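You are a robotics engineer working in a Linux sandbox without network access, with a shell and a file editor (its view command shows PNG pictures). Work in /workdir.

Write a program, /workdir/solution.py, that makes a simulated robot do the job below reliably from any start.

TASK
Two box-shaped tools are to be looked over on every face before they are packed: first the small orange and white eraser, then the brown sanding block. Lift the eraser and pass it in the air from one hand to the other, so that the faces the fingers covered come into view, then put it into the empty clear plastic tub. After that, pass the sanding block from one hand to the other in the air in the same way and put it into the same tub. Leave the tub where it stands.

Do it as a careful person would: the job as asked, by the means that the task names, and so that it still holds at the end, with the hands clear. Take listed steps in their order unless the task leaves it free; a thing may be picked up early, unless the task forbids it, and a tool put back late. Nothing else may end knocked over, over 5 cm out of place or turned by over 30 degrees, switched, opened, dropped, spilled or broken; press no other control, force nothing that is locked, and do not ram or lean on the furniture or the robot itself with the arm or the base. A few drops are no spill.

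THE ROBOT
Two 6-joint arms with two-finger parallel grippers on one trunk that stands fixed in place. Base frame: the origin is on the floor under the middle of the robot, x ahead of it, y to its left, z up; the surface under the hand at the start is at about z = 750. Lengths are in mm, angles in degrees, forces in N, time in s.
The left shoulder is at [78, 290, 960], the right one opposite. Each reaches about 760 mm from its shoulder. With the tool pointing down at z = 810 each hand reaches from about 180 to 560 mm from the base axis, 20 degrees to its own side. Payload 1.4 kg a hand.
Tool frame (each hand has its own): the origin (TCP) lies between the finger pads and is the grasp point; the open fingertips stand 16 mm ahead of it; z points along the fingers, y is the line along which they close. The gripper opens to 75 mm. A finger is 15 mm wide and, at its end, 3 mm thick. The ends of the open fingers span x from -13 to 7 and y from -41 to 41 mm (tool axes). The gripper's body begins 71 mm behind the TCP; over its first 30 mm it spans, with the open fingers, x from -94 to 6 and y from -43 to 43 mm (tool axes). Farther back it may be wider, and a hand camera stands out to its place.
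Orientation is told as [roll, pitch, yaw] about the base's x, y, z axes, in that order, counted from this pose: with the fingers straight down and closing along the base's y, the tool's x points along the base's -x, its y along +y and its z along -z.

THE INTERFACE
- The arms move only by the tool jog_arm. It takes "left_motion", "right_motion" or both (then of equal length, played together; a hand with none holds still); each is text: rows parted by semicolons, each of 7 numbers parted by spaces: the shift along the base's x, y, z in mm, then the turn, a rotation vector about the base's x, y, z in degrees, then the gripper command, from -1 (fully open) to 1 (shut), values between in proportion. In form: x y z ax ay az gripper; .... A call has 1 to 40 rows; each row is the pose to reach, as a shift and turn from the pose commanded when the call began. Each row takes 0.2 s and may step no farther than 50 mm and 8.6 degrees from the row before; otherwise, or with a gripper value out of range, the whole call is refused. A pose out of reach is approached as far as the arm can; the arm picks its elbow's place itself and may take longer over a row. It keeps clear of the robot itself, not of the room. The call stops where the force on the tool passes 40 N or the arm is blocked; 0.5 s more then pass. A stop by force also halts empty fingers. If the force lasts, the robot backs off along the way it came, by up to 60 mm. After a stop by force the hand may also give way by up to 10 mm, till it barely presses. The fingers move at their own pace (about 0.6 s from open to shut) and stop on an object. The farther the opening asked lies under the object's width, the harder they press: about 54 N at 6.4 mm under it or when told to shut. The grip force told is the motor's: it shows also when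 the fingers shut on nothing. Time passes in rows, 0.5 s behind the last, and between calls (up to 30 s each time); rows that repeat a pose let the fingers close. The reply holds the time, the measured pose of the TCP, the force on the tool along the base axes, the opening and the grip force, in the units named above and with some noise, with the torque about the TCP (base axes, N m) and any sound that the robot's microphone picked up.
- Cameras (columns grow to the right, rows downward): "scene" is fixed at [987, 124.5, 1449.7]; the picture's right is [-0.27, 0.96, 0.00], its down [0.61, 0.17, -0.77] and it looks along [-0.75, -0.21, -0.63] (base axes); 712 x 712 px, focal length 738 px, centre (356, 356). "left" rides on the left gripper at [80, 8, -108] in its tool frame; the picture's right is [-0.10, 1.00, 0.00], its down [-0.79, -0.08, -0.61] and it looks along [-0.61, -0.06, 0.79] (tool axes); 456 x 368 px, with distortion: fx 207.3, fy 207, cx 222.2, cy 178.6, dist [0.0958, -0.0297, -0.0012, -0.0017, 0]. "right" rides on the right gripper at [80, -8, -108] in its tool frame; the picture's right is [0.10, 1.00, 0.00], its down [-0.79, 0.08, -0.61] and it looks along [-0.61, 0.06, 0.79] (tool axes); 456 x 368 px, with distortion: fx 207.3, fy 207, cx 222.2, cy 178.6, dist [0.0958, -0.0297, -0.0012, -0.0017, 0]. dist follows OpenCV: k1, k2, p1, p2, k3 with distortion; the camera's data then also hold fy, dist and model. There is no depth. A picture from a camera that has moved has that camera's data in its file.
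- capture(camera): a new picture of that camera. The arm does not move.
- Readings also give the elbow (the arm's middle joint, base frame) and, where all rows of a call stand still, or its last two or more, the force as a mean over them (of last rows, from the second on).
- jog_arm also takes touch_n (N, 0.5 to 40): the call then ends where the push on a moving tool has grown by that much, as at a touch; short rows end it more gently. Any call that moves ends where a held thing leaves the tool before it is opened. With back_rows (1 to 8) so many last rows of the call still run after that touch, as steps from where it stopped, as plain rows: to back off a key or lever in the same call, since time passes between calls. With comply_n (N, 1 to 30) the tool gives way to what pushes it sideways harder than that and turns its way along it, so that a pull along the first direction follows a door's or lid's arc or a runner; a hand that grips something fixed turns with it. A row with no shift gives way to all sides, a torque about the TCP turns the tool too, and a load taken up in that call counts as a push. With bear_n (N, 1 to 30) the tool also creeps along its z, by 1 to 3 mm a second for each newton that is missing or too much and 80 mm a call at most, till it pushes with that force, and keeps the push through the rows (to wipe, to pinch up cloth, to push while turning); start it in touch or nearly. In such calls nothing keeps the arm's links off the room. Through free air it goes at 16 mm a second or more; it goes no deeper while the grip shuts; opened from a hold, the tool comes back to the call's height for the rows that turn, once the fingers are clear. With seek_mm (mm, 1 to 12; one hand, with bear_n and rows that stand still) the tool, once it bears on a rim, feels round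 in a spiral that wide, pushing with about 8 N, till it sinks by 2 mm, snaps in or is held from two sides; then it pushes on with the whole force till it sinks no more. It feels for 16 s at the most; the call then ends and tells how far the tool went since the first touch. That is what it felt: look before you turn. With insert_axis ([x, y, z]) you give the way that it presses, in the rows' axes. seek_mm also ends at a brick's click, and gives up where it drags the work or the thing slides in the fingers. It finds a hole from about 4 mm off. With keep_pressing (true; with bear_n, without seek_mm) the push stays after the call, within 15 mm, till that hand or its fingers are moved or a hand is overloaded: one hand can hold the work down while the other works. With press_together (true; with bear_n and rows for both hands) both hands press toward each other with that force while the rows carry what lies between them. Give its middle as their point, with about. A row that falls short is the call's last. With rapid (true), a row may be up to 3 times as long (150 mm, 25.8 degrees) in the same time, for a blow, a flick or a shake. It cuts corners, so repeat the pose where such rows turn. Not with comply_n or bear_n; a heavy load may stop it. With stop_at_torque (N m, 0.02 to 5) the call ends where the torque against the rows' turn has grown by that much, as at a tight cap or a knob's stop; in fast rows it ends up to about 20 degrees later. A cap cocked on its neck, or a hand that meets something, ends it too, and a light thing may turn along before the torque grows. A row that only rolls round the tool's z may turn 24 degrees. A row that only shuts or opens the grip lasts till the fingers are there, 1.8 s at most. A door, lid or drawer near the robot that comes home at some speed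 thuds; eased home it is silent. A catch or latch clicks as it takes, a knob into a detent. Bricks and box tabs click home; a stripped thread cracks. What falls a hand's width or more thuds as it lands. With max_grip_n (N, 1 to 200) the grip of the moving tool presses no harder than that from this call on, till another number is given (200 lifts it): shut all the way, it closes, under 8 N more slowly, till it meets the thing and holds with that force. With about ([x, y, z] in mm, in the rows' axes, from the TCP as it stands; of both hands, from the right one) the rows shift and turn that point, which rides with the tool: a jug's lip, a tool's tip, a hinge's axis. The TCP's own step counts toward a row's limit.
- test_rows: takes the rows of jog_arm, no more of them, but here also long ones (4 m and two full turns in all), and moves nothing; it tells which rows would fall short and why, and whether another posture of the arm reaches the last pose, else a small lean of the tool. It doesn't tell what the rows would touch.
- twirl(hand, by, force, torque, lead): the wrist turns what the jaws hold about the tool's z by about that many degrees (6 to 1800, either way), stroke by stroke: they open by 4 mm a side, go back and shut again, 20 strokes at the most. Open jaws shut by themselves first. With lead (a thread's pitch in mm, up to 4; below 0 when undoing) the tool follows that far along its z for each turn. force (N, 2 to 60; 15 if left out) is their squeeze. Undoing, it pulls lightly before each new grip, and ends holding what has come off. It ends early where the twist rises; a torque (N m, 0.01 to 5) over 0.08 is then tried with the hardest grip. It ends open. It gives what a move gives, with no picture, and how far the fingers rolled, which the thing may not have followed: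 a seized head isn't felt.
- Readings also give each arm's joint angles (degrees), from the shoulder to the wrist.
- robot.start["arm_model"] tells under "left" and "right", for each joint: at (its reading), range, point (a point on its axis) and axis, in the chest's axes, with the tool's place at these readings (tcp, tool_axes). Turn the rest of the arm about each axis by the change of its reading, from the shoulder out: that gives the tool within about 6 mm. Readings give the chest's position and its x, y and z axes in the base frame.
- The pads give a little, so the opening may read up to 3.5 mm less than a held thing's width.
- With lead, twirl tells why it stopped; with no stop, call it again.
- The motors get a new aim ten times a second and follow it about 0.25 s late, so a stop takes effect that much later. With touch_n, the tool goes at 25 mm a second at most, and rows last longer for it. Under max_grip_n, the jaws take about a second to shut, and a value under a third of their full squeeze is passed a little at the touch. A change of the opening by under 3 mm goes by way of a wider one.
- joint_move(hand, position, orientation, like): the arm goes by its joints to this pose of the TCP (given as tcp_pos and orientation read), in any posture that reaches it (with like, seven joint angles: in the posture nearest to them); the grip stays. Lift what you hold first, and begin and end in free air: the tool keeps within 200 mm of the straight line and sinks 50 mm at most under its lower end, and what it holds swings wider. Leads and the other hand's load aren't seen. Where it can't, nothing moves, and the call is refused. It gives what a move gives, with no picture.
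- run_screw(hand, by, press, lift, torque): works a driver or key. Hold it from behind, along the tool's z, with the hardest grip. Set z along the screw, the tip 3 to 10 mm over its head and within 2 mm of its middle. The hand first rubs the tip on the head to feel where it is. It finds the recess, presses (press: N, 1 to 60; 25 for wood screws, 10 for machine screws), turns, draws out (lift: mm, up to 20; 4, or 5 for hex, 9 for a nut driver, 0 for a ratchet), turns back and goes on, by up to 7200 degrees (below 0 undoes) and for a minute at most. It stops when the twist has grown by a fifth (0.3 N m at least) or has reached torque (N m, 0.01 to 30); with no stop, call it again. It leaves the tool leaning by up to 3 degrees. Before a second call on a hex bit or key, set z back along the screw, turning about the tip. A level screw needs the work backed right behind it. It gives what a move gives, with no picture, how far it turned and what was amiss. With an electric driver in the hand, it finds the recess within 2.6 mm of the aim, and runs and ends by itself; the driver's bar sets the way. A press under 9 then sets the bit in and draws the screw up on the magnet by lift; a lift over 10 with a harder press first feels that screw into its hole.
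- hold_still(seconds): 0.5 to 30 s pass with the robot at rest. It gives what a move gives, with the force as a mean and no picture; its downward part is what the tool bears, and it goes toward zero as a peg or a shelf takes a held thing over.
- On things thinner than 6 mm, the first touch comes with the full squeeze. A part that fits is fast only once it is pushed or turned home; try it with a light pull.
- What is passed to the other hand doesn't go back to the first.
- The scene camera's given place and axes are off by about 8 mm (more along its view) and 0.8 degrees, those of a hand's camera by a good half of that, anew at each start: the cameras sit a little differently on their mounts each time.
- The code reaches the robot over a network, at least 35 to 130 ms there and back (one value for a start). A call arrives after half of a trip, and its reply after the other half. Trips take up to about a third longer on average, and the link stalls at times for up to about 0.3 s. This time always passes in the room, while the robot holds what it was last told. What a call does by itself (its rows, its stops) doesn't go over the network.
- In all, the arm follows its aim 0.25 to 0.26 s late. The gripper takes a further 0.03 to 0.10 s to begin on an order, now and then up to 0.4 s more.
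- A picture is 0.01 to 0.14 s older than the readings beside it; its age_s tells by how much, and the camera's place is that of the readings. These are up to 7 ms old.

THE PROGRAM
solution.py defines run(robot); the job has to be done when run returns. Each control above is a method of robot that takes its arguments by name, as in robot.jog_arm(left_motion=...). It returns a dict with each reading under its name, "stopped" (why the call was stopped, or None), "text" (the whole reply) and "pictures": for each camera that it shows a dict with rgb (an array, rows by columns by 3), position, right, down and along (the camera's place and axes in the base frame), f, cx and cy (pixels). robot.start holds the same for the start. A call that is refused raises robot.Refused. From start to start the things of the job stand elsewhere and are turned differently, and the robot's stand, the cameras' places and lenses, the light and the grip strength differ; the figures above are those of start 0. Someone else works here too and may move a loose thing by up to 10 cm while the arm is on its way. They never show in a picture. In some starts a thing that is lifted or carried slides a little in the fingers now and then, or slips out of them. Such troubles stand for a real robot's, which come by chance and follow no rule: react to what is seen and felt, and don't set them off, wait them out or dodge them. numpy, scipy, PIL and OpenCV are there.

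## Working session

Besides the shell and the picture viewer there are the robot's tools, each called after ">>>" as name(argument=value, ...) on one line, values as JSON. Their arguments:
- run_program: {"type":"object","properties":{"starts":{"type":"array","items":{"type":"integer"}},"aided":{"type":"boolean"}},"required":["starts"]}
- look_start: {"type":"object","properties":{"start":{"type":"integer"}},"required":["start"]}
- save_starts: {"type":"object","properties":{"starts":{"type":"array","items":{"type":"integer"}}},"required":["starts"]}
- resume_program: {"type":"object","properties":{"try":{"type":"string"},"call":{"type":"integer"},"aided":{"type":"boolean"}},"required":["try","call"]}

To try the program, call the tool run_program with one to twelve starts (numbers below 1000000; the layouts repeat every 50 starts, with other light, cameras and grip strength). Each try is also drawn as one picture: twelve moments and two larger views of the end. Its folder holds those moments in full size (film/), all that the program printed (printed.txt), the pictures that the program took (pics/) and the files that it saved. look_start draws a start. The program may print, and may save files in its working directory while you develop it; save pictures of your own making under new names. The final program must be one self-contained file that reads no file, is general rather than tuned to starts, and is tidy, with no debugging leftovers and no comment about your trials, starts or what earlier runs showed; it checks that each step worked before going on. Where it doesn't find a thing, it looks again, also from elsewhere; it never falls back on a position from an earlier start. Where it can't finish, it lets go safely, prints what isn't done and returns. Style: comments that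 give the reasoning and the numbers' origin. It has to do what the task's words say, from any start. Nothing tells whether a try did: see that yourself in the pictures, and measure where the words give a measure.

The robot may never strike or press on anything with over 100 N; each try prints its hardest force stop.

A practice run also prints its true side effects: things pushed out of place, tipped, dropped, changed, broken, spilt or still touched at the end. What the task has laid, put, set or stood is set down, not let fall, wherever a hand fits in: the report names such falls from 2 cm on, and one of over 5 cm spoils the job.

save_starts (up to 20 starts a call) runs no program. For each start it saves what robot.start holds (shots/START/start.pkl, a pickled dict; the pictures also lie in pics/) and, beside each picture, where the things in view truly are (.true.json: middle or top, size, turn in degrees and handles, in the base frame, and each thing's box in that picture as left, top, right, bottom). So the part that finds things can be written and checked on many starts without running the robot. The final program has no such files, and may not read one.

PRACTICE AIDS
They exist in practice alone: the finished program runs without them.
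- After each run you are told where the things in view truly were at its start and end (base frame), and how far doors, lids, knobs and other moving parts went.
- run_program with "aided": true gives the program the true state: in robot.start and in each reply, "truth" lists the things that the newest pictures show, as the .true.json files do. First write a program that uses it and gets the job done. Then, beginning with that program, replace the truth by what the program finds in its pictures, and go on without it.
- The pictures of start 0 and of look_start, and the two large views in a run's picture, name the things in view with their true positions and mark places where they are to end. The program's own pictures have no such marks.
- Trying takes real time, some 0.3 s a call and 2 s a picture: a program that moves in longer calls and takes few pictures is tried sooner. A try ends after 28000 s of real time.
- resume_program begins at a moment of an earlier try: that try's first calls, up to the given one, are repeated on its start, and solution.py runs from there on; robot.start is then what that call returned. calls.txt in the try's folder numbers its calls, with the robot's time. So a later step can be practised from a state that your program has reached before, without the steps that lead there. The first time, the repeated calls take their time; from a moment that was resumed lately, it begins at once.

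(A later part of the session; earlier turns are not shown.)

```bash
cd /workdir && ls && ls dev src runs && wc -l src/*.py && cat build.sh && cat src/a_head.py src/b_vision.py
```

```text
build.sh
dev
pics
runs
shots
solution.py
src
start0
dev:
a.jpg
b.jpg
cam.py
col.py
f1.py
f2.py
fing.pkl
h0.jpg
h1.jpg
h2.jpg
h3.jpg
kin.py
lag.py
lag2.py
lib.py
logs.py
m0.jpg
m12.jpg
m18.jpg
m24.jpg
m30.jpg
m36.jpg
m6.jpg
mont.py
p_play.py
p_shape.py
probe_base.py
rows.py
search.py
search2.py
spy.py
summ.py
t1.py
t2.py
t3.py
t4.py
t_hand.py
t_mount.py
t_opt.py
t_plan.py
t_scene.py
t_tub.py
tr.py
v_shape.py
vw.py

runs:
003_start0
004_start0
004_start1
004_start7
005_start0
005_start1
005_start17
005_start25
005_start3
005_start37
005_start7
005_start9
006_start2
007_start2
007_start4
007_start5
008_start0
009_start0
010_start1
010_start2
010_start3
010_start4
010_start5
010_start6
010_start7
010_start8
011_start2
012_start2

src:
a_head.py
b_vision.py
c_arm.py
c_plan.py
d_hand.py
e_job.py
  129 src/a_head.py
  547 src/b_vision.py
   70 src/c_arm.py
  225 src/c_plan.py
  220 src/d_hand.py
  326 src/e_job.py
 1517 total
#!/bin/bash
# build.sh [extra files]: joins the sources into solution.py
cd /workdir; cat src/[a-y]_*.py "$@" > solution.py; python3 -c "import ast;ast.parse(open('/workdir/solution.py').read())"
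"""Pass an eraser and then a sanding block from hand to hand and set both down in a tub.

One hand picks a box up by its two sides, near one end.  The other takes the free end by
top and bottom, so every face that was covered comes into view, and stands the box in the tub.

The arms are soft and their readings are off by some millimetres and degrees, so each grasp
and each setting down is steered by the camera of the hand that does it: an outline model of
the thing is fitted to the picture, which gives the thing's pose relative to the fingers.

Poses are 4 x 4 matrices in the base frame.  Lengths are in mm, angles in radians (written
as so many DEG).  A box's own axes are x along its length, y across it and z through it.
"""
import itertools

import cv2
import numpy as np
from scipy.ndimage import gaussian_filter1d
from scipy.optimize import differential_evolution
from scipy.spatial.transform import Rotation

DEG = np.pi / 180
X, Y, Z = np.eye(3)
TABLE_Z = 750.0                       # from the robot's description
SIDE = {"left": 1, "right": -1}       # sign of y on each arm's side
OTHER = {"left": "right", "right": "left"}


class Trouble(Exception):
    """A step did not work; the text says which."""


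class Slid(Trouble):
    """A box has shifted in the fingers, so that the plan for it no longer suits."""


# ---------------------------------------------------------------- poses

def rot(vector):
    vector = np.array(vector, float)
    return Rotation.from_rotvec(vector.reshape(-1, 3)).as_matrix().reshape(vector.shape + (3,))


def rotvec(matrix):
    return Rotation.from_matrix(np.array(matrix[..., :3, :3])).as_rotvec()


def true_axes(rounded):
    """The rotation nearest to axes that were told with few digits."""
    return Rotation.from_matrix(rounded).as_matrix()


def pose(axes=np.eye(3), place=(0, 0, 0)):
    """Pose, or stack of poses, from axes and origin."""
    axes, place = np.asarray(axes, float), np.asarray(place, float)
    result = np.zeros(np.broadcast_shapes(axes.shape[:-2], place.shape[:-1]) + (4, 4))
    result[..., :3, :3], result[..., :3, 3], result[..., 3, 3] = axes, place, 1
    return result


def inverse(p):
    return np.linalg.inv(p)


def carry(p, points):
    """Points given in the frame p (or in each of a stack of frames), told in p's parent frame."""
    return points @ np.swapaxes(p[..., :3, :3], -1, -2) + p[..., None, :3, 3]


def turned(axis, angle):
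    """Pose, or stack of poses, that is a pure turn about an axis."""
    return pose(rot(np.multiply.outer(angle, axis)))


def nudged(p, shift=(0, 0, 0), turn=(0, 0, 0)):
    """p shifted along and turned about the parent's axes; the turn is about p's own origin."""
    return pose(rot(turn) @ p[:3, :3], p[:3, 3] + shift)


def difference(a, b):
    """Shift and turn that take pose a to pose b."""
    return b[:3, 3] - a[:3, 3], rotvec(b[:3, :3] @ a[:3, :3].T)


def apart(a, b):
    """The larger of the distance in mm and the angle in degrees between two poses."""
    shift, turn = difference(a, b)
    return max(np.linalg.norm(shift), np.linalg.norm(turn) / DEG)


def unit(v):
    return v / np.maximum(np.linalg.norm(v, axis=-1, keepdims=True), 1e-9)


def frame(x, z):
    """Axes with this z and with x as near the given one as may be."""
    z = unit(np.array(z, float))
    y = unit(np.cross(z, x))
    return np.column_stack([np.cross(y, z), y, z])


def turn_onto(a, b):
    """Shortest turn that takes the unit vector a to the unit vector b."""
    return unit(np.cross(a, b)) * np.arccos(np.clip(a @ b, -1, 1))


def angle_about(axis, a, b):
    """Angle of the turn about a unit axis that takes direction a toward b; a and b may be stacks."""
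    return np.arctan2(np.cross(a, b) @ axis, (a * b).sum(-1) - (a @ axis) * (b @ axis))


def upper_side(p):
    """Index and direction of the axis of p that points most nearly up."""
    index = int(np.argmax(np.abs(p[2, :3])))
    return index, p[:3, index] * np.sign(p[2, index])


DOWN = np.diag([-1.0, 1.0, -1.0])     # tool axes at orientation [0, 0, 0]
RIGHT_ANGLES = np.rint(Rotation.create_group("O").as_matrix())


def squaring(p, axes):
    """The turn by right angles that, put after p, brings its axes nearest to these."""
    return pose(RIGHT_ANGLES[np.argmax(np.einsum("ij,nij->n", p[:3, :3].T @ axes, RIGHT_ANGLES))])


def shifted(x=0.0, y=0.0, z=0.0):
    """Pose, or stack of poses, that is a pure shift."""
    return pose(place=np.stack(np.broadcast_arrays(x, y, z), -1))


# ---------------------------------------------------------------- the gripper's shape

# Side view of a finger in tool axes: z, x of its slanting back edge, thickness.  The front
# edge is straight, at x = 7.  Tip and body are as described; the rest is measured in pictures.
FINGER = np.array([(16, -6, 3), (2, -19, 5), (-12, -31, 8), (-25, -43, 14),
                   (-45, -72, 23), (-52, -90, 26), (-71, -94, 26)], float)
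FINGER_FRONT, FINGER_TIP = 7.0, 16.0
FULL_OPENING = 75.0
PAD = np.array([(x, 0, z) for z, back in ((16, -6), (8, -13), (0, -20)) for x in (back, 0, 7)], float)

# Edges of the left gripper's fingers as its camera sees them, triangulated from pictures at
# several openings: (side in y, outer or inner edge, corners as x, distance from the pad, z).
# The right gripper is the mirror image.
FINGER_EDGES = (
    (-1, 1, [(6.6, 2.6, 14.2), (7.2, 7.0, -13.1), (6.8, 25.1, -54.9), (6.1, 25.7, -62.0)]),
    (-1, -1, [(-3.7, 0.2, 16.1), (-17.5, 0.1, 1.0), (-41.7, 1.6, -26.6)]),
    (1, 1, [(7.6, 2.0, 15.1), (7.4, 7.3, -13.0), (6.3, 23.9, -50.8), (4.5, 24.9, -68.2)]),
    (1, -1, [(-2.5, -0.1, 13.1), (-16.9, 0.2, -0.2), (-40.8, 1.9, -26.8)]))

# The hand camera, a 20 mm cube standing on its edge, and its stalk: x and z in tool axes.
CAMERA_OUTLINE = ((86, -101), (101, -116), (71, -116), (50, -112), (25, -112))


def corners(low, high):
    return np.array(list(itertools.product(*zip(low, high))), float)


def gripper_pieces(opening):
    """The gripper as convex pieces, each given by its corners in tool axes."""
    pieces = [corners((-94, -45, -101), (FINGER_FRONT, 45, -64))]
    for side in (-1, 1):
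        rings = [[(x, side * (opening / 2 + t), z) for x in (back, FINGER_FRONT) for t in (0, thick)]
                 for z, back, thick in FINGER]
        pieces += [np.array(a + b) for a, b in zip(rings, rings[1:])]
    return pieces


def gripper_points(opening, spacing=9):
    """Points along the gripper's edges in tool axes, the fingertips' eight corners first."""
    zs = np.linspace(FINGER_TIP, FINGER[-1, 0], 1 + int(np.ptp(FINGER[:, 0]) / spacing))
    backs, thicks = (np.interp(-zs, -FINGER[:, 0], FINGER[:, i]) for i in (1, 2))
    points = [(x, side * (opening / 2 + t), z) for z, back, thick in zip(zs, backs, thicks)
              for x in (back, FINGER_FRONT) for t in (0, thick) for side in (-1, 1)]
    points += [(x, y, -71) for x in (-94, -44, FINGER_FRONT) for y in (-43, 0, 43)]
    return np.array(points + [(x, y, z) for x, z in CAMERA_OUTLINE for y in (-19, 19)])


def gripper_distance(points, opening):
    """About how far points in tool axes are from the fingers and the space between them."""
    x, y, z = np.moveaxis(points, -1, 0)
    back, thick = (np.interp(-z, -FINGER[:, 0], FINGER[:, i]) for i in (1, 2))
    return beyond(np.stack([x - FINGER_FRONT, back - x, np.abs(y) - opening / 2 - thick, z - FINGER_TIP], -1))


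# ---------------------------------------------------------------- pictures

ORANGE, PALE, DARK = range(3)


class View:
    """A picture, the pose of its camera, and the colour maps in which edges are sought."""

    def __init__(self, picture, camera):
        self.camera = camera
        self.lens = np.array([[picture["f"], 0, picture["cx"]],
                              [0, picture.get("fy", picture["f"]), picture["cy"]], [0, 0, 1]])
        self.dist = np.array(picture.get("dist", np.zeros(5)), float)
        r, g, b = cv2.split(cv2.GaussianBlur(picture["rgb"].astype(np.float32), (0, 0), 0.6))
        # R - G is two to five times as high on cork and sleeve as on the wood and shows
        # little of the cork's grain; the bound by G - B keeps pure red things out.
        # Blue is low on the wood and high on white rubber and on the tub's plastic.
        orange = np.clip(np.minimum(r - g, 2 * (g - b)), 0, None)
        self.maps = np.array([orange, b, 255 - (r + g + b) / 3])
        self.height, self.width = r.shape
        self.hidden = np.zeros(r.shape, np.uint8)
        self.pivot = None      # a hand camera's pose errs about this point; None for a fixed one

    def depth(self, points):
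        return (points - self.camera[:3, 3]) @ self.camera[:3, 2]

    def pixels(self, points):
        local = (points - self.camera[:3, 3]) @ self.camera[:3, :3]
        # The lens formula folds back far outside the picture, so such points are held at its rim.
        flat = local[..., :2] / np.maximum(local[..., 2:], 1.0)
        flat /= np.maximum(np.linalg.norm(flat, axis=-1, keepdims=True) / 1.7, 1)
        x, y = flat[..., 0], flat[..., 1]
        k1, k2, p1, p2, k3 = self.dist
        r2 = x * x + y * y
        gain = 1 + r2 * (k1 + r2 * (k2 + r2 * k3))
        bent = np.stack([x * gain + 2 * p1 * x * y + p2 * (r2 + 2 * x * x),
                         y * gain + 2 * p2 * x * y + p1 * (r2 + 2 * y * y)], -1)
        return bent * np.diag(self.lens)[:2] + self.lens[:2, 2]

    def ray(self, pixel):
        """Line of sight through a pixel, scaled to one mm of depth."""
        flat = cv2.undistortPoints(np.array(pixel, float).reshape(1, 1, 2), self.lens, self.dist)
        return self.camera[:3, :3] @ np.append(flat.ravel(), 1)

    def on_level(self, pixel, z):
        ray = self.ray(pixel)
        return self.camera[:3, 3] + ray * (z - self.camera[2, 3]) / min(ray[2], -1e-3)

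    def cover(self, pieces, margin=2):
        """Mask of what these convex pieces hide, widened by a margin in pixels."""
        mask = np.zeros_like(self.hidden)
        for piece in pieces:
            piece = piece[self.depth(piece) > 10]
            if len(piece) >= 3:
                cv2.fillConvexPoly(mask, cv2.convexHull(np.rint(self.pixels(piece)).astype(np.int32)), 1)
        return cv2.dilate(mask, np.ones((2 * margin + 1,) * 2, np.uint8))

    def clear(self, pixels, mask):
        u, v = np.rint(pixels).astype(int).T
        inside = (u > 2) & (v > 2) & (u < self.width - 3) & (v < self.height - 3)
        return inside & (mask[np.clip(v, 0, self.height - 1), np.clip(u, 0, self.width - 1)] == 0)

    def read(self, colours, pixels):
        """Map values at pixels (samples x places x 2), each sample in its own colour map."""
        values = np.zeros(pixels.shape[:-1], np.float32)
        for colour in np.unique(colours):
            rows = colours == colour
            values[rows] = cv2.remap(self.maps[colour], pixels[rows].astype(np.float32), None,
                                     cv2.INTER_LINEAR, borderMode=cv2.BORDER_REPLICATE)
        return values


# ---------------------------------------------------------------- fitting outlines

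STEP, CREASE, LINE = range(3)     # colour falls outward; colour changes either way; a bright line
LINE_WIDTH = 5.0                  # of the tub's rim and of the seam round its floor, as pictured


class Outline:
    """Points on the edges that a model shows to a camera, in the model's own axes.

    inward leads from each point across the face that it borders, to that face's far edge."""

    def __init__(self):
        self.points, self.along, self.inward = (np.zeros((0, 3)) for _ in range(3))
        self.colour, self.kind = np.zeros(0, int), np.zeros(0, int)

    def add(self, start, end, inward, colour, kind, spacing):
        count = max(2, int(round(np.linalg.norm(end - start) / spacing)))
        share = (np.arange(count)[:, None] + 0.5) / count
        self.points = np.vstack([self.points, start + share * (end - start)])
        self.along = np.vstack([self.along, np.tile(unit(end - start), (count, 1))])
        self.inward = np.vstack([self.inward, np.tile(inward, (count, 1))])
        self.colour = np.append(self.colour, [colour] * count)
        self.kind = np.append(self.kind, [kind] * count)


class Traced:
    """An outline at a pose as it falls in a picture, without the points that are hidden."""

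    def __init__(self, view, model, at, in_front=None):
        outline = model.outline(carry(inverse(at), view.camera[None, :3, 3])[0])
        world = carry(at, outline.points)
        pixels = view.pixels(world)
        mask = view.hidden if in_front is None else view.hidden | view.cover(
            [carry(at, piece) for piece in in_front], 3)
        keep = view.clear(pixels, mask) & (view.depth(world) > 20)
        self.share_shown = keep.mean() if len(keep) else 0.0
        self.points, self.pixels = outline.points[keep], pixels[keep]
        self.colour, self.kind = outline.colour[keep], outline.kind[keep]
        self.along = unit(view.pixels(carry(at, self.points + outline.along[keep])) - self.pixels)
        normal = self.along[:, ::-1] * (1, -1)
        across = ((view.pixels(carry(at, self.points + outline.inward[keep])) - self.pixels)
                  * normal).sum(1)
        self.normal = normal * np.where(across > 0, -1, 1)[:, None]      # points outward
        self.face_width = np.abs(across)
        self.scale = view.lens[0, 0] / view.depth(world[keep])           # pixels per mm

    def contrast(self, view, shifts):
        """How well the outline, moved by each of these pixel shifts, parts thing from ground."""
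        use = self.kind != CREASE
        if use.sum() < 6:
            return np.zeros(len(shifts))
        line = (self.kind[use] == LINE)[:, None]
        reach = np.where(line, LINE_WIDTH * self.scale[use, None], 2.5) * self.normal[use]
        middle = self.pixels[use, None] + shifts
< truncated lines 414-481 >
...or _ in range(3):
            miss = misses(at)
            slope = np.column_stack([(misses(nudged(at, d[:3], d[3:])) - miss) / d.max() for d in probes])
            weight = np.ones(len(miss))
            weight[:len(offset)] = strength ** 2 / (1 + (miss[:len(offset)] / (0.35 * radius)) ** 2)
            step = -np.linalg.solve(slope.T @ (weight[:, None] * slope) + np.diag([1e-3] * 3 + [1.0] * 3),
                                    slope.T @ (weight * miss))
            at = nudged(at, step[:3], step[3:])
    traced = Traced(view, model, at, in_front)
    use = (traced.kind != CREASE) & ((traced.face_width > 3) | (traced.kind == LINE))
    if use.sum() < 10:
        return at, 0.0
    quality = traced.edges(view, 1.5)[1][use].mean()
    return at, quality * min(1.0, traced.share_shown / 0.3)


def near(guess, shift, turn, axes=np.eye(3)):
    """Prior: the pose is the guess, give or take this shift along and turn about these axes."""
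    def prior(p):
        moved, rotated = difference(guess, p)
        return np.concatenate([moved @ axes / shift, rotated @ axes / turn])
    return prior


def resting(view, guess, height):
    """Prior: the thing lies level, with the same side up as the guess and its origin at this height."""
    index, up = upper_side(guess)
    sign = up @ guess[:3, index]
    # The description gives the scene camera's error as 8 mm and 0.8 degrees, a hand's as some
    # mm and 2 to 6 degrees.
    pivot, slack = (view.camera[:3, 3], (8, 1 * DEG)) if view.pivot is None else (view.pivot, (8, 4 * DEG))

    def prior(p):
        normal = sign * p[:3, index]
        rise = (pivot - p[:3, 3]) @ normal - (pivot[2] - height)
        return np.array([rise / slack[0], normal[0] / slack[1], normal[1] / slack[1]])
    return prior


# ---------------------------------------------------------------- models

def beyond(excess):
    """Signed distance from a box or rectangle, given how far a point is beyond each pair of sides."""
    return np.sqrt((np.maximum(excess, 0) ** 2).sum(-1)) + np.minimum(excess.max(-1), 0)


class Fingers:
    def __init__(self, side, opening):
        self.shape = Outline()
        for finger, outer, edge in FINGER_EDGES:
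            sign = finger * SIDE[side]
            points = (np.array(edge) + (0, opening / 2, 0)) * (1, sign, 1)
            for start, end in zip(points, points[1:]):
                self.shape.add(start, end, -20 * outer * sign * Y, DARK, STEP, 2.5)

    def outline(self, eye):
        return self.shape


class Box:
    """A box with rounded edges, made of coloured stretches along its length.

    A stretch is (from x, to x, colour, what its low and high end look like): "face" for an end
    face in the same colour, "edge" where the colour just stops, None where no edge is sought."""

    def __init__(self, name, size, rounding, stretches):
        self.name, self.size, self.rounding, self.stretches = name, np.array(size, float), rounding, stretches
        self.corners = corners(-self.size / 2, self.size / 2)
        grid = np.array(list(itertools.product(*(np.linspace(-s / 2, s / 2, n)
                                                 for s, n in zip(self.size, (7, 3, 3))))))
        self.points = grid[np.isclose(np.abs(grid), self.size / 2).any(1)]

    def distance(self, local):
        """How far points, given in the box's axes, are from it; below zero inside."""
        return beyond(np.abs(local) - self.size / 2)

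    def outline(self, eye):
        shape = Outline()
        for low_x, high_x, colour, ends in self.stretches:
            low, high = -self.size / 2, self.size / 2
            low[0], high[0] = low_x, high_x
            faces = [(axis, sign, ends[sign > 0] if axis == 0 else "face")
                     for axis in range(3) for sign in (-1, 1)]
            for pair in itertools.combinations(faces, 2):
                if pair[0][0] != pair[1][0] and pair[0][2] and pair[1][2]:
                    self._add_edge(shape, eye, low, high, colour, pair)
        return shape

    def _add_edge(self, shape, eye, low, high, colour, pair):
        run = 3 - pair[0][0] - pair[1][0]
        middle, normals, shown, core = (low + high) / 2, [], [], np.zeros(3)
        for axis, sign, look in pair:
            middle[axis] = high[axis] if sign > 0 else low[axis]
            normals.append(sign * np.eye(3)[axis])
            shown.append(look == "face" and sign * (eye[axis] - middle[axis]) > 0)
            core -= self.rounding * normals[-1]
        if not any(shown):
            return
        along = np.eye(3)[run]
        if all(shown):
            bulge = unit(normals[0] + normals[1])
        else:                           # the line of sight grazes the rounded edge
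            bulge = unit(np.cross(along, eye - middle))
            bulge *= np.sign(bulge @ (normals[0] + normals[1]))
        if pair[0][2] == "face":
            middle = middle + core + self.rounding * bulge
        # Of two faces that meet in a crease, the narrower in the picture bounds the search.
        widths = [(high - low)[pair[1 - i][0]] for i in (0, 1)]
        seen = [widths[i] * (unit(eye - middle) @ normals[i]) if shown[i] else np.inf for i in (0, 1)]
        face = int(np.argmin(seen))
        half = along * ((high - low)[run] / 2 - self.rounding - 1)
        shape.add(middle - half, middle + half, -normals[1 - face] * widths[face], colour,
                  CREASE if all(shown) else STEP, self.size[0] / 28)


# Sizes are those of the things; rounding and the sleeve's ends are measured in pictures.
ERASER = Box("eraser", (62, 22, 12), 0.8,
             [(-29.5, 9.0, ORANGE, ("edge", "edge")), (9.0, 31.0, PALE, (None, "face"))])
BLOCK = Box("sanding block", (110, 62, 30), 2.5, [(-55.0, 55.0, ORANGE, ("face", "face"))])


class Tub:
    """The tub, with its origin under the middle of its floor and x along its length."""
    name = "tub"
    HEIGHT, FLOOR = 70.0, 4.0
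    # Half length, half width, corner radius and height of the two pale lines, as pictured.
    RIM, SEAM = (92.5, 62.5, 21.0, 68.0), (82.0, 52.0, 15.0, 2.0)

    def __init__(self):
        self.shape = Outline()
        for line, spacing in ((self.RIM, 7), (self.SEAM, 14)):
            ring = self.ring(line)
            for start, end in zip(ring, np.roll(ring, -1, 0)):
                self.shape.add(start, end, -(start + end) * (0.1, 0.1, 0), PALE, LINE, spacing)

    @staticmethod
    def ring(line):
        length, width, radius, z = line
        points = []
        for quarter, (sx, sy) in enumerate(((1, 1), (-1, 1), (-1, -1), (1, -1))):
            for angle in (90 * quarter + np.array([0, 45, 90])) * DEG:
                points.append((sx * (length - radius) + radius * np.cos(angle),
                               sy * (width - radius) + radius * np.sin(angle), z))
        return np.array(points)

    def outline(self, eye):
        return self.shape

    def distance(self, local, inside=False):
        """How far points that are to stay inside (or outside) are from the wall; below zero past it."""
        seam, rim = np.array(self.SEAM[:3]), np.array(self.RIM[:3]) - LINE_WIDTH / 2
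        wall = seam + np.clip(local[..., 2:] / self.HEIGHT, 0, 1) * (rim - seam)
        out = beyond(np.abs(local[..., :2]) - wall[..., :2] + wall[..., 2:]) - wall[..., 2]
        return beyond(np.stack([-out if inside else out - LINE_WIDTH, local[..., 2] - self.HEIGHT], -1))


TUB = Tub()


# ---------------------------------------------------------------- finding things

AREA = ((230, -620), (780, 620))      # x and y of what the two arms can reach on the table
# Share of an outline that must lie on edges: where the thing is expected, and in a search.
SEEN, SURE = 0.6, 0.8


def in_area(point):
    return bool(np.all(point[:2] > AREA[0]) and np.all(point[:2] < AREA[1]))


def orange_spots(view, box):
    """Pixels at the middle of orange patches of about this box's size, cut at many levels."""
    smooth = cv2.GaussianBlur(view.maps[ORANGE], (0, 0), 1.0) * (view.hidden == 0)
    length = box.stretches[0][1] - box.stretches[0][0]
    spots = []
    for level in np.geomspace(110, 9, 12):
        count, _, stats, middles = cv2.connectedComponentsWithStats((smooth > level).astype(np.uint8))
        for index in np.flatnonzero(stats[1:, cv2.CC_STAT_AREA] > 40) + 1:
            place = view.on_level(middles[index], TABLE_Z + box.size[2] / 2)
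            scale = view.lens[0, 0] / max(view.depth(place), 1)
            share = stats[index, cv2.CC_STAT_AREA] / scale ** 2 / (length * box.size[1])
            if in_area(place) and 0.25 < share < 2.0 and all(
                    np.linalg.norm(middles[index] - spot) > 0.15 * length * scale for spot in spots):
                spots.append(middles[index])
    return spots


def track(view, model, guess, prior, reach=0, in_front=None):
    """Fit a thing that is within reach mm of the guess: (quality, pose)."""
    starts = [guess]
    if reach:
        facing = guess[:3, np.argmax(np.abs(view.camera[:3, 2] @ guess[:3, :3]))]
        pixels = int(np.clip(reach * view.lens[0, 0] / max(view.depth(guess[:3, 3]), 1), 4, 50))
        tries = [nudged(guess, turn=angle * DEG * facing) for angle in (-8, -4, 0, 4, 8)]
        starts += [at for _, at in slide(view, model, tries, pixels, in_front=in_front)[:2]]
    # A wide first search mends a guess that is off in depth; a narrow one is not led astray by clutter.
    fits = [refine(view, model, at, prior, in_front, first + (6, 4, 3, 2, 2, 1.5))
            for at in starts for first in ((), (20, 14, 9))]
    # A fit that goes far against what is known is a look-alike.
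    return best_of((quality - 0.15 * max(0.0, np.abs(prior(at)).max() - 2.5), at) for at, quality in fits)


def best_of(fits):
    return max(fits, key=lambda fit: fit[0], default=(0.0, None))


def likeliest(fits):
    """The best fit of a box; of two that are about as good, the one in which it lies flatter."""
    return max(fits, key=lambda fit: fit[0] + 0.04 * upper_side(fit[1])[0], default=(0.0, None))


def refind_box(view, box, guess, floor):
    """Fit a box near a guess from afar, which may have mistaken flat for on its side."""
    fits = []
    for roll in (0, 90 * DEG):
        at = guess @ turned(X, roll)
        at[2, 3] = floor + box.size[upper_side(at)[0]] / 2
        fits.append(track(view, box, at, resting(view, at, at[2, 3]), 30))
    return likeliest(fits)


def refit_held(view, tool, box, held):
    """Where a box sits between the pads, which leave it free only to slide and turn in their plane.

    Returns (quality, pose in tool axes): the pose as it was, unless another suits clearly better."""
    def fit(guess, shift, turn, radii):
        prior = near(guess, np.array([shift, 1, shift]), np.array([1, turn, 1]) * DEG, tool[:3, :3])
        at, quality = refine(view, box, guess, prior, None, radii)
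        return quality, inverse(tool) @ at

    still = fit(tool @ held, 2, 1.5, (4, 3, 2, 1.5))[0]
    if still > 0.9:
        return still, held
    # It turns about the patch that the pads press, some 8 mm short of their tips.
    turns = turned(Y, np.arange(-84, 85, 7) * DEG)
    tries = [tool @ shifted(z=8 + deeper) @ turn @ shifted(z=-8) @ held for turn in turns for deeper in (-6, 2, 10)]
    fits = [fit(tool @ centred(inverse(tool) @ at), 8, 8, (8, 6, 4, 3, 2, 2, 1.5))
            for _, at in slide(view, box, tries, 16, 4)[:8]]
    quality, at = best_of(fit for fit in fits if box.distance(carry(inverse(fit[1]), PAD)).min() < 2)
    return (quality, centred(at)) if quality > max(still + 0.1, SEEN) else (still, held)


def centred(held):
    """A box's pose in tool axes as the shut pads leave it: midway between them and square to them."""
    across = held[:3, np.argmax(np.abs(held[1, :3]))]
    return pose(rot(turn_onto(across * np.sign(across[1]), Y)) @ held[:3, :3], held[:3, 3] * (1, 0, 1))


def find_box(view, box):
    """Best fit of a box that lies flat, on a long side or on an end: (quality, pose)."""
    stretch = (box.stretches[0][0] + box.stretches[0][1]) / 2
    turns = np.arange(0, 180 if stretch == 0 else 360, 15) * DEG
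    guesses = []
    for spot in orange_spots(view, box):
        for lying in (np.eye(3), rot(90 * DEG * X), rot(90 * DEG * Y)):
            height = TABLE_Z + np.abs(lying[2]) @ box.size / 2
            place = view.on_level(spot, height + stretch * lying[2, 0])
            tries = [pose(rot(turn * Z) @ lying, place) @ pose(place=-stretch * X) for turn in turns]
            reach = 2 * int(np.clip(box.size[0] / 16 * view.lens[0, 0] / view.depth(place), 2, 10))
            guesses += [(score, at, height) for score, at in slide(view, box, tries, reach)[:2]]
    guesses.sort(key=lambda item: -item[0])
    return likeliest(track(view, box, at, resting(view, at, height)) for _, at, height in guesses[:6])


def find_tub(view):
    """Best fit of the tub: (quality, pose).  Its rim is sought in a plan view at rim height."""
    cell = 2.5
    xs, ys = (np.arange(AREA[0][i] - 60, AREA[1][i], cell) for i in (0, 1))
    grid = np.stack(np.broadcast_arrays(xs[:, None], ys, TABLE_Z + TUB.RIM[3]), -1)
    pixels = view.pixels(grid)
    plan = np.log(view.read(np.full(len(xs), PALE), pixels) + 15)
    lines = cv2.morphologyEx(cv2.GaussianBlur(plan, (0, 0), 0.8), cv2.MORPH_TOPHAT, np.ones((7, 7)))
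    lines = np.minimum(lines, 0.15) * view.clear(pixels.reshape(-1, 2), view.hidden).reshape(lines.shape)
    guesses = []
    for turn in np.arange(0, 180, 6) * DEG:
        ring = np.rint((TUB.ring(TUB.RIM) @ rot(turn * Z).T)[:, ::-1][:, 1:] / cell + 50).astype(np.int32)
        thin, wide = (cv2.polylines(np.zeros((101, 101), np.float32), [ring], True, 1, w) for w in (2, 8))
        score = cv2.filter2D(lines, -1, thin / thin.sum() - wide / wide.sum(), borderType=cv2.BORDER_CONSTANT)
        for _ in range(2):
            i, j = np.unravel_index(np.argmax(score), score.shape)
            guesses.append((score[i, j], pose(rot(turn * Z), (xs[i], ys[j], TABLE_Z))))
            score[max(i - 12, 0):i + 12, max(j - 12, 0):j + 12] = 0
    guesses.sort(key=lambda item: -item[0])
    return best_of(track(view, TUB, at, resting(view, at, TABLE_Z)) for _, at in guesses[:6])


def fit_mount(picture, given, side, opening):
    """Where a hand's camera truly sits in tool axes, from the fingers in its picture.

    Returns (quality, mount).  The given mount is off by about 4 mm and half a degree."""
    view, fingers = View(picture, given), Fingers(side, opening)
    depths = [pose(place=d * given[:3, 2]) for d in np.arange(-12, 13, 3)]
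    spread = [nudged(p, a * given[:3, 0] + b * given[:3, 1]) for p in depths for a in (-5, 0, 5) for b in (-5, 0, 5)]
    doubt = near(given, 4, 0.5 * DEG)
    fits = [refine(view, fingers, at, lambda p: doubt(inverse(p) @ given), None, (4, 3, 2, 1.5, 1.5))
            for _, at in slide(view, fingers, spread, 4)[:3]]
    at, quality = max(fits, key=lambda fit: fit[1])
    return quality, inverse(at) @ given
```

```bash
cd /workdir && sed -n 95,185p src/b_vision.py && cat src/c_arm.py src/c_plan.py
```

```text
    def ray(self, pixel):
        """Line of sight through a pixel, scaled to one mm of depth."""
        flat = cv2.undistortPoints(np.array(pixel, float).reshape(1, 1, 2), self.lens, self.dist)
        return self.camera[:3, :3] @ np.append(flat.ravel(), 1)

    def on_level(self, pixel, z):
        ray = self.ray(pixel)
        return self.camera[:3, 3] + ray * (z - self.camera[2, 3]) / min(ray[2], -1e-3)

    def cover(self, pieces, margin=2):
        """Mask of what these convex pieces hide, widened by a margin in pixels."""
        mask = np.zeros_like(self.hidden)
        for piece in pieces:
            piece = piece[self.depth(piece) > 10]
            if len(piece) >= 3:
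                cv2.fillConvexPoly(mask, cv2.convexHull(np.rint(self.pixels(piece)).astype(np.int32)), 1)
        return cv2.dilate(mask, np.ones((2 * margin + 1,) * 2, np.uint8))

    def clear(self, pixels, mask):
        u, v = np.rint(pixels).astype(int).T
        inside = (u > 2) & (v > 2) & (u < self.width - 3) & (v < self.height - 3)
        return inside & (mask[np.clip(v, 0, self.height - 1), np.clip(u, 0, self.width - 1)] == 0)

    def read(self, colours, pixels):
        """Map values at pixels (samples x places x 2), each sample in its own colour map."""
        values = np.zeros(pixels.shape[:-1], np.float32)
        for colour in np.unique(colours):
            rows = colours == colour
            values[rows] = cv2.remap(self.maps[colour], pixels[rows].astype(np.float32), None,
                                     cv2.INTER_LINEAR, borderMode=cv2.BORDER_REPLICATE)
        return values


# ---------------------------------------------------------------- fitting outlines

STEP, CREASE, LINE = range(3)     # colour falls outward; colour changes either way; a bright line
LINE_WIDTH = 5.0                  # of the tub's rim and of the seam round its floor, as pictured


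class Outline:
    """Points on the edges that a model shows to a camera, in the model's own axes.

    inward leads from each point across the face that it borders, to that face's far edge."""

    def __init__(self):
        self.points, self.along, self.inward = (np.zeros((0, 3)) for _ in range(3))
        self.colour, self.kind = np.zeros(0, int), np.zeros(0, int)

    def add(self, start, end, inward, colour, kind, spacing):
        count = max(2, int(round(np.linalg.norm(end - start) / spacing)))
        share = (np.arange(count)[:, None] + 0.5) / count
        self.points = np.vstack([self.points, start + share * (end - start)])
        self.along = np.vstack([self.along, np.tile(unit(end - start), (count, 1))])
        self.inward = np.vstack([self.inward, np.tile(inward, (count, 1))])
        self.colour = np.append(self.colour, [colour] * count)
        self.kind = np.append(self.kind, [kind] * count)


class Traced:
    """An outline at a pose as it falls in a picture, without the points that are hidden."""

    def __init__(self, view, model, at, in_front=None):
        outline = model.outline(carry(inverse(at), view.camera[None, :3, 3])[0])
        world = carry(at, outline.points)
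        pixels = view.pixels(world)
        mask = view.hidden if in_front is None else view.hidden | view.cover(
            [carry(at, piece) for piece in in_front], 3)
        keep = view.clear(pixels, mask) & (view.depth(world) > 20)
        self.share_shown = keep.mean() if len(keep) else 0.0
        self.points, self.pixels = outline.points[keep], pixels[keep]
        self.colour, self.kind = outline.colour[keep], outline.kind[keep]
        self.along = unit(view.pixels(carry(at, self.points + outline.along[keep])) - self.pixels)
        normal = self.along[:, ::-1] * (1, -1)
        across = ((view.pixels(carry(at, self.points + outline.inward[keep])) - self.pixels)
                  * normal).sum(1)
        self.normal = normal * np.where(across > 0, -1, 1)[:, None]      # points outward
        self.face_width = np.abs(across)
        self.scale = view.lens[0, 0] / view.depth(world[keep])           # pixels per mm

    def contrast(self, view, shifts):
        """How well the outline, moved by each of these pixel shifts, parts thing from ground."""
        use = self.kind != CREASE
        if use.sum() < 6:
            return np.zeros(len(shifts))
        line = (self.kind[use] == LINE)[:, None]
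        reach = np.where(line, LINE_WIDTH * self.scale[use, None], 2.5) * self.normal[use]
        middle = self.pixels[use, None] + shifts
        inner, centre, outer = (view.read(self.colour[use], middle + k * reach[:, None])
                                for k in (-1, 0, 1))
        high = np.where(line, centre, inner)
        low = np.where(line, (inner + outer) / 2, outer)


# ---------------------------------------------------------------- the arms' geometry

class Arm:
    """Joint angles from tool poses and back, for one pose or a stack, by the robot's arm model."""
    JOINTS = [0, 1, 3, 4, 5, 6]       # the third of the seven readings is no joint

    def __init__(self, start, side):
        model = start["arm_model"][side]
        chest = pose(true_axes(np.array(start["chest axes"]).T), start["chest position"])
        self.at = np.array(model["at"])[self.JOINTS] * DEG
        self.low, self.high = np.array(model["range"])[self.JOINTS].T * DEG
        self.points = p = carry(chest, np.array(model["point"])[self.JOINTS])
        self.axes = a = unit(np.array(model["axis"])[self.JOINTS] @ chest[:3, :3].T)
        self.home = chest @ pose(true_axes(np.array(model["tool_axes"]).T), model["tcp"])
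        self.wrist = p[5] + a[5] * ((p[4] - p[5]) @ a[5])      # where the last two axes meet
        self.upper, self.fore = p[2] - p[1], p[3] - p[2]
        self.bend = angle_about(a[1], self.upper, self.fore)
        # With the elbow within some 20 degrees of straight, the hand strays from its reading
        # by centimetres for seconds after each move, so that counts as the joint's limit.
        self.straight = self.at[2] - self.bend
        self.low[2] = self.straight + 22 * DEG

    def swing(self, joint, angle):
        point = self.points[joint]
        return pose(place=point) @ turned(self.axes[joint], angle) @ pose(place=-point)

    def tool(self, joints):
        result = self.home
        for joint in reversed(range(6)):
            result = self.swing(joint, joints[..., joint] - self.at[joint]) @ result
        return result

    def joints(self, tool):
        """The elbow-up posture.  The first joint turns the arm's plane through the wrist; the
        next three are parallel and pitch the hand in that plane; the last two make up the rest."""
        p, a = self.points, self.axes
        motion = tool @ inverse(self.home)
        slew = angle_about(a[0], self.wrist - p[0], carry(motion, self.wrist[None])[..., 0, :] - p[0])
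        motion = self.swing(0, -slew) @ motion
        pitch = angle_about(a[1], a[5], motion[..., :3, :3] @ a[5])
        rest = turned(a[1], -pitch) @ motion
        tilt = angle_about(a[4], a[5], rest[..., :3, :3] @ a[5])
        roll = angle_about(a[5], a[4], (turned(a[4], -tilt) @ rest)[..., :3, :3] @ a[4])
        span = (carry(motion, self.wrist[None])[..., 0, :] - p[1]
                - turned(a[1], pitch)[..., :3, :3] @ (self.wrist - p[3]))
        upper, fore = np.linalg.norm(self.upper), np.linalg.norm(self.fore)
        cosine = ((span ** 2).sum(-1) - upper ** 2 - fore ** 2) / (2 * upper * fore)
        # Beyond reach the bend goes on below zero, so that a search can tell how far beyond.
        elbow = np.arccos(np.clip(cosine, -1, 1)) - np.maximum(cosine - 1, 0) - self.bend
        shoulder = angle_about(a[1], self.upper + turned(a[1], elbow)[..., :3, :3] @ self.fore, span)
        changes = np.stack([slew, shoulder, elbow, pitch - shoulder - elbow, tilt, roll], -1)
        return (self.at + changes + np.pi) % (2 * np.pi) - np.pi

    def margin(self, tool):
        """Degrees that the tightest joint has to spare at this pose."""
        joints = self.joints(tool)
        return np.minimum(joints - self.low, self.high - joints).min(-1) / DEG

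    def strain(self, joints):
        """Two measures that grow as the elbow and the wrist come near to straight."""
        angles = np.stack([joints[..., 2] - self.straight, joints[..., 4]], -1)
        return 1 / np.maximum(np.sin(angles), 0.25)

    def raised(self, joints, rise):
        """The posture with the hand higher by about rise, lifted from the shoulder so that the elbow stays bent."""
        lift = np.array([0, 1, 0, -1, 0, 0]) * DEG
        gain = (self.tool(joints + lift) - self.tool(joints))[..., 2, 3]
        return np.clip(joints + (rise / gain)[..., None] * lift, -np.inf, np.maximum(self.high, joints))


# ---------------------------------------------------------------- planning

# Each plan is the cheapest of many candidates.  A cost grows with the square of what a
# candidate lacks of a comfortable margin; small costs on top prefer an upright tool.
SPARE = 14.0                          # degrees that each joint should have left
ROOM = 12.0                           # mm that the hand should keep from things
MOST_LEAN = 26 * DEG
# A hand may truly be 15 mm lower than it reads, and sags by as much again on a long way.
TRAVEL_Z = TABLE_Z + Tub.HEIGHT + 40
HOVER = TRAVEL_Z - TABLE_Z            # how far above its goal a hand begins to close in


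def search(cost, bounds):
    """The parameters of least cost within these bounds; cost takes a stack of parameter sets."""
    return differential_evolution(lambda tries: cost(tries.T), bounds, popsize=20, maxiter=60, seed=0,
                                  vectorized=True, updating="deferred", polish=False).x


def lack(value, wanted):
    return np.maximum(wanted - value, 0) ** 2


def turning_cost(tools, now):
    """Keeps a plan that is made again from close by from turning the hand round for a slight gain."""
    return 0 if now is None else 4 * (3 - (tools[:, :3, :3] * now[:3, :3]).sum((1, 2)))


def leaning(pitch, roll):
    """A turn about the tool's y, which leaves the pads' planes as they are, then about its x."""
    return turned(X, roll) @ turned(Y, pitch)


def reaching_to(tool, points, depth):
    """The tool poses, moved along their parent's z till the foremost of these points is at depth."""
    return shifted(z=depth - carry(tool, points)[..., 2].max(-1)) @ tool


def way_up(tool, slant):
    """The way out, per mm of height: straight up (slant 0), along the fingers (1) or between."""
    way = -tool[:, :3, 2] * slant[:, None] + Z * (1 - slant[:, None])
    return way / np.maximum(way[:, 2:], 0.3)


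def lengthwise(held):
    """The turn by right angles that names a held box's axes like the tool's own: y across the
    pads and x along the box toward its free end, which gravity can only turn toward the tool's z."""
    along = held[:3, 0] * np.sign(held[:3, 0] @ (X + Z))
    return squaring(held, frame(along, np.cross(along, Y)))


def in_tub(tub, at):
    return bool(TUB.distance(carry(inverse(tub), at[None, :3, 3]) * (1, 1, 0), inside=True)[0] > 0)


def room_among(points, things, inside):
    """Least distance of each set of points from the tub and the boxes in things: {model: pose}."""
    room = np.full(points.shape[:-2], np.inf)
    for model, at in things.items():
        local = carry(inverse(at), points)
        room = np.minimum(room, (TUB.distance(local, inside) if model is TUB else model.distance(local)).min(-1))
    return room


class Grasp:
    """How a hand takes a lying box: by its two sides, near one end.

    The other end is then on the camera's side, where the fingers' edges are straight and
    leave most room for the second hand.  tool and way are in the box's axes."""

    def __init__(self, arm, box, at, others, now=None):
        self.arm, self.at, self.others, self.now = arm, at, others, now
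        index, up = upper_side(at)
        self.upright = squaring(at, frame(at[:3, 0 if index else 1], -up))
        self.length, self.width, self.height = np.abs(self.upright[:3, :3].T) @ box.size
        self.inside = in_tub(others[TUB], at)
        self.opening = min(self.width + (14 if self.inside else 24), FULL_OPENING)
        self.points = gripper_points(self.opening)
        # The tips stop short of the table: by 1 mm at a thin box, as they need all its height.
        self.depth = min(self.height - min(self.height / 12, 4), 28)
        lean = (-MOST_LEAN, MOST_LEAN)
        choice = search(lambda tries: self.judge(tries)[0], [(-1, 1), lean, lean, (0, 1)])
        self.cost, self.spare, self.room, self.tool, self.way = (value[0] for value in self.judge(choice[None]))
        self.possible = index != 0 and self.spare > 3 and self.room > 2

    def judge(self, tries):
        flip, pitch, roll, slant = tries.T
        from_end = 13 + (self.length - 62) / 3        # the pads then cover about the outer third
        lean = shifted(x=from_end - self.length / 2) @ leaning(pitch, roll)
        # Leaning sideways, the tool is shifted so that the tips still straddle the box evenly.
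        lean = shifted(y=-lean[:, 1, 2] * (FINGER_TIP - self.depth / 2)) @ lean
        tool = self.upright @ turned(Z, np.pi * (flip > 0)) @ reaching_to(
            lean, self.points[:8], self.depth - self.height / 2)
        world = self.at @ tool
        way = way_up(world, slant)
        path = np.array([pose(place=rise * way) @ world for rise in (0, 15, 35, HOVER)])
        spare = self.arm.margin(path[[0, -1]]).min(0)
        room = room_among(carry(path[:3], self.points), self.others, self.inside).min(0)
        cost = (lack(spare, SPARE) + 2 * lack(room, ROOM) + 0.02 * lack(spare, 30) + (1 - slant) ** 2
                + (pitch / (8 * DEG)) ** 2 + (roll / (3 * DEG)) ** 2 + turning_cost(world, self.now))
        return cost, spare, room, tool, way @ self.at[:3, :3]


def second_grip(size, offset, pitch):
    """Tool pose of the second hand in a box's axes, if those are named as the tool's own.

    The tool stands back from the middle by offset.  Its tips reach over the middle of the
    pads' faces but stop 3 mm short of the far side, on which the box is to be stood."""
    tool = shifted(x=-offset) @ turned(Y, pitch)
    return reaching_to(tool, gripper_points(0)[:8], min(size[2] - 3, 38) - size[2] / 2)


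class Placing:
    """Where a hand sets a box down, and along which way it goes in and out.

    thing, way and the pose reserved for the block are in the axes of the site: the tub, or a
    spot on the table.  Far parts can only be reached with a leaning tool.  Before the pass the
    grip is still open to choice (held is None), and is pitched so that the box stays level."""

    def __init__(self, arm, box, site, things, held=None, now=None, reserved=None,
                 floor=Tub.FLOOR, along=(-55, 55), across=(-40, 40)):
        self.arm, self.box, self.site, self.things = arm, box, site, things
        self.held, self.now, self.reserved, self.floor = held, now, reserved, floor
        self.inside, self.aside = site is things[TUB], 0 in across
        self.square = turned(X, 90 * DEG) if held is None else lengthwise(held)
        self.size = np.abs(self.square[:3, :3].T) @ box.size
        self.opening = min(self.size[1] + 12, 70)
        self.points = gripper_points(self.opening)
        lean = (-MOST_LEAN, MOST_LEAN)
        choice = search(lambda tries: self.judge(tries)[0], [along, across, (-np.pi, np.pi), lean, lean, lean, (0, 1)])
        self.pitch = choice[3]
        self.choice = choice #dev
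        self.cost, self.spare, self.room, self.thing, self.way = (value[0] for value in self.judge(choice[None]))
        self.possible = self.spare > 3 and self.room > 2

    def judge(self, tries):
        along, across, turn, pitch, tilt, roll, slant = tries.T
        if self.held is None:
            grip = self.square @ second_grip(self.size, self.size[0] / 4, pitch)
        else:
            grip, pitch = inverse(self.held), 0
        thing = shifted(along, across) @ turned(Z, turn) @ pose(DOWN) @ leaning(tilt, roll) @ inverse(self.square)
        lowest = np.minimum(carry(thing, self.box.corners)[..., 2].min(-1),
                            carry(thing @ grip, self.points[:8])[..., 2].min(-1))
        thing = shifted(z=self.floor - lowest) @ thing
        tool = self.site @ thing @ grip
        way = way_up(tool, slant)
        rises = np.array([pose(place=rise * way) for rise in (0, 20, 45, 70, HOVER)])
        spare = self.arm.margin(rises[[0, -1]] @ tool).min(0)
        points = np.concatenate([carry(rises[:4] @ tool, self.points),
                                 carry(rises[:4] @ self.site @ thing, self.box.points)], -2)
        room = room_among(points, self.things, self.inside).min(0)
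        # A box that is let go while tilted by more than some 20 degrees would topple.
        cost = (lack(spare, SPARE) + 2 * lack(room, ROOM) + 0.02 * lack(spare, 30) + (1 - slant) ** 2
                + (pitch / (10 * DEG)) ** 2 + (tilt / (3 * DEG)) ** 2 + (roll / (4 * DEG)) ** 2
                + turning_cost(tool, self.now))
        if self.reserved is not None:
            cost += lack(room_among(carry(thing, self.box.points), {BLOCK: self.reserved}, True), 24) / 2
        if self.aside:
            cost += lack(np.abs(across), 22) / 10
        return cost, spare, room, thing, way @ self.site[:3, :3]


def shared_placing(arms, tub):
    """The eraser's placing that leaves the block, which the other arm brings, a good place too."""
    plans = []
    for across in ((-40, 0), (0, 40)):
        block = Placing(arms[1], BLOCK, tub, {TUB: tub}, across=across)
        eraser = Placing(arms[0], ERASER, tub, {TUB: tub}, reserved=block.thing)
        plans.append((block.cost + eraser.cost, eraser))
        eraser.block = block #dev
    return min(plans, key=lambda plan: plan[0])[1]


class Passing:
    """How the second hand takes a box from the first, and where in the air they meet.

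    The second hand comes from the side, at right angles to the first and with its straight
    edges facing the first one's, and closes on the two faces that the first does not cover."""
    STAND_OFF, RETREAT = 75.0, 70.0    # mm that the hands are back along their z, before and after

    def __init__(self, giver, taker, box, pitch):
        self.giver, self.taker = giver, taker
        held = giver.held
        square = lengthwise(held) @ pose(frame(-X, SIDE[giver.side] * Y))
        self.size = size = np.abs(square[:3, :3].T) @ box.size
        self.opening = min(size[1] + 26, FULL_OPENING)
        self.release = min(size[2] + 20, FULL_OPENING)
        # As near the middle as leaves room between the hands; if none does, with less pitch.
        offsets = np.arange(size[0] / 6, size[0] / 2 - 9)
        for share in (1, 0.5, 0):
            grips = square @ second_grip(size, offsets, np.full(len(offsets), pitch * share))
            rooms = self.between(held @ grips)
            choice = np.argmin(2 * lack(rooms, ROOM + 2) + 4 * np.arange(len(offsets)))
            self.grip, self.room = grips[choice], rooms[choice]
            if self.room > ROOM - 4:
                break
        # Around this pose both arms have most to spare: the first hand points forward on the
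        # second one's side, and the second hand's camera looks down on the box.
        self.usual = pose(frame((0, -0.6 * SIDE[giver.side], -0.8), X), (490, -200 * SIDE[giver.side], 950))
        choice = search(lambda tries: self.judge(tries)[0], [(-60, 60), (-80, 80), (-30, 50)] + 3 * [(-0.5, 0.5)])
        self.cost, self.spare, self.tool = (value[0] for value in self.judge(choice[None]))
        self.choice = choice #dev
        self.possible = self.spare > 3 and self.room > 3

    def between(self, takers):
        """Least room between the hands as one comes and the other goes; takers in the giver's axes."""
        backs = [shifted(z=-back) for back in (0, 15, 30)]
        ways = np.array([takers @ back for back in backs] + [inverse(back) @ takers for back in backs])
        return np.minimum(
            gripper_distance(carry(ways, gripper_points(self.opening, 4)), self.release).min((0, -1)),
            gripper_distance(carry(inverse(ways), gripper_points(self.release, 4)), self.opening).min((0, -1)))

    def judge(self, tries):
        shift, turn = tries[:, :3], tries[:, 3:]
        giver = pose(rot(turn) @ self.usual[:3, :3], self.usual[:3, 3] + shift)
        taker = giver @ self.giver.held @ self.grip
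        spare, low = np.inf, np.inf
        for hand, tool, back in ((self.giver, giver, self.RETREAT), (self.taker, taker, self.STAND_OFF)):
            ends = np.array([tool, tool @ shifted(z=-back)])
            spare = np.minimum(spare, hand.arm.margin(ends).min(0))
            low = np.minimum(low, carry(ends, gripper_points(FULL_OPENING, 30))[..., 2].min((0, -1)))
        cost = lack(spare, 28) / 4 + lack(low, TRAVEL_Z) + ((shift / 25) ** 2 + (turn / (6 * DEG)) ** 2).sum(1)
        return cost, spare, giver
```

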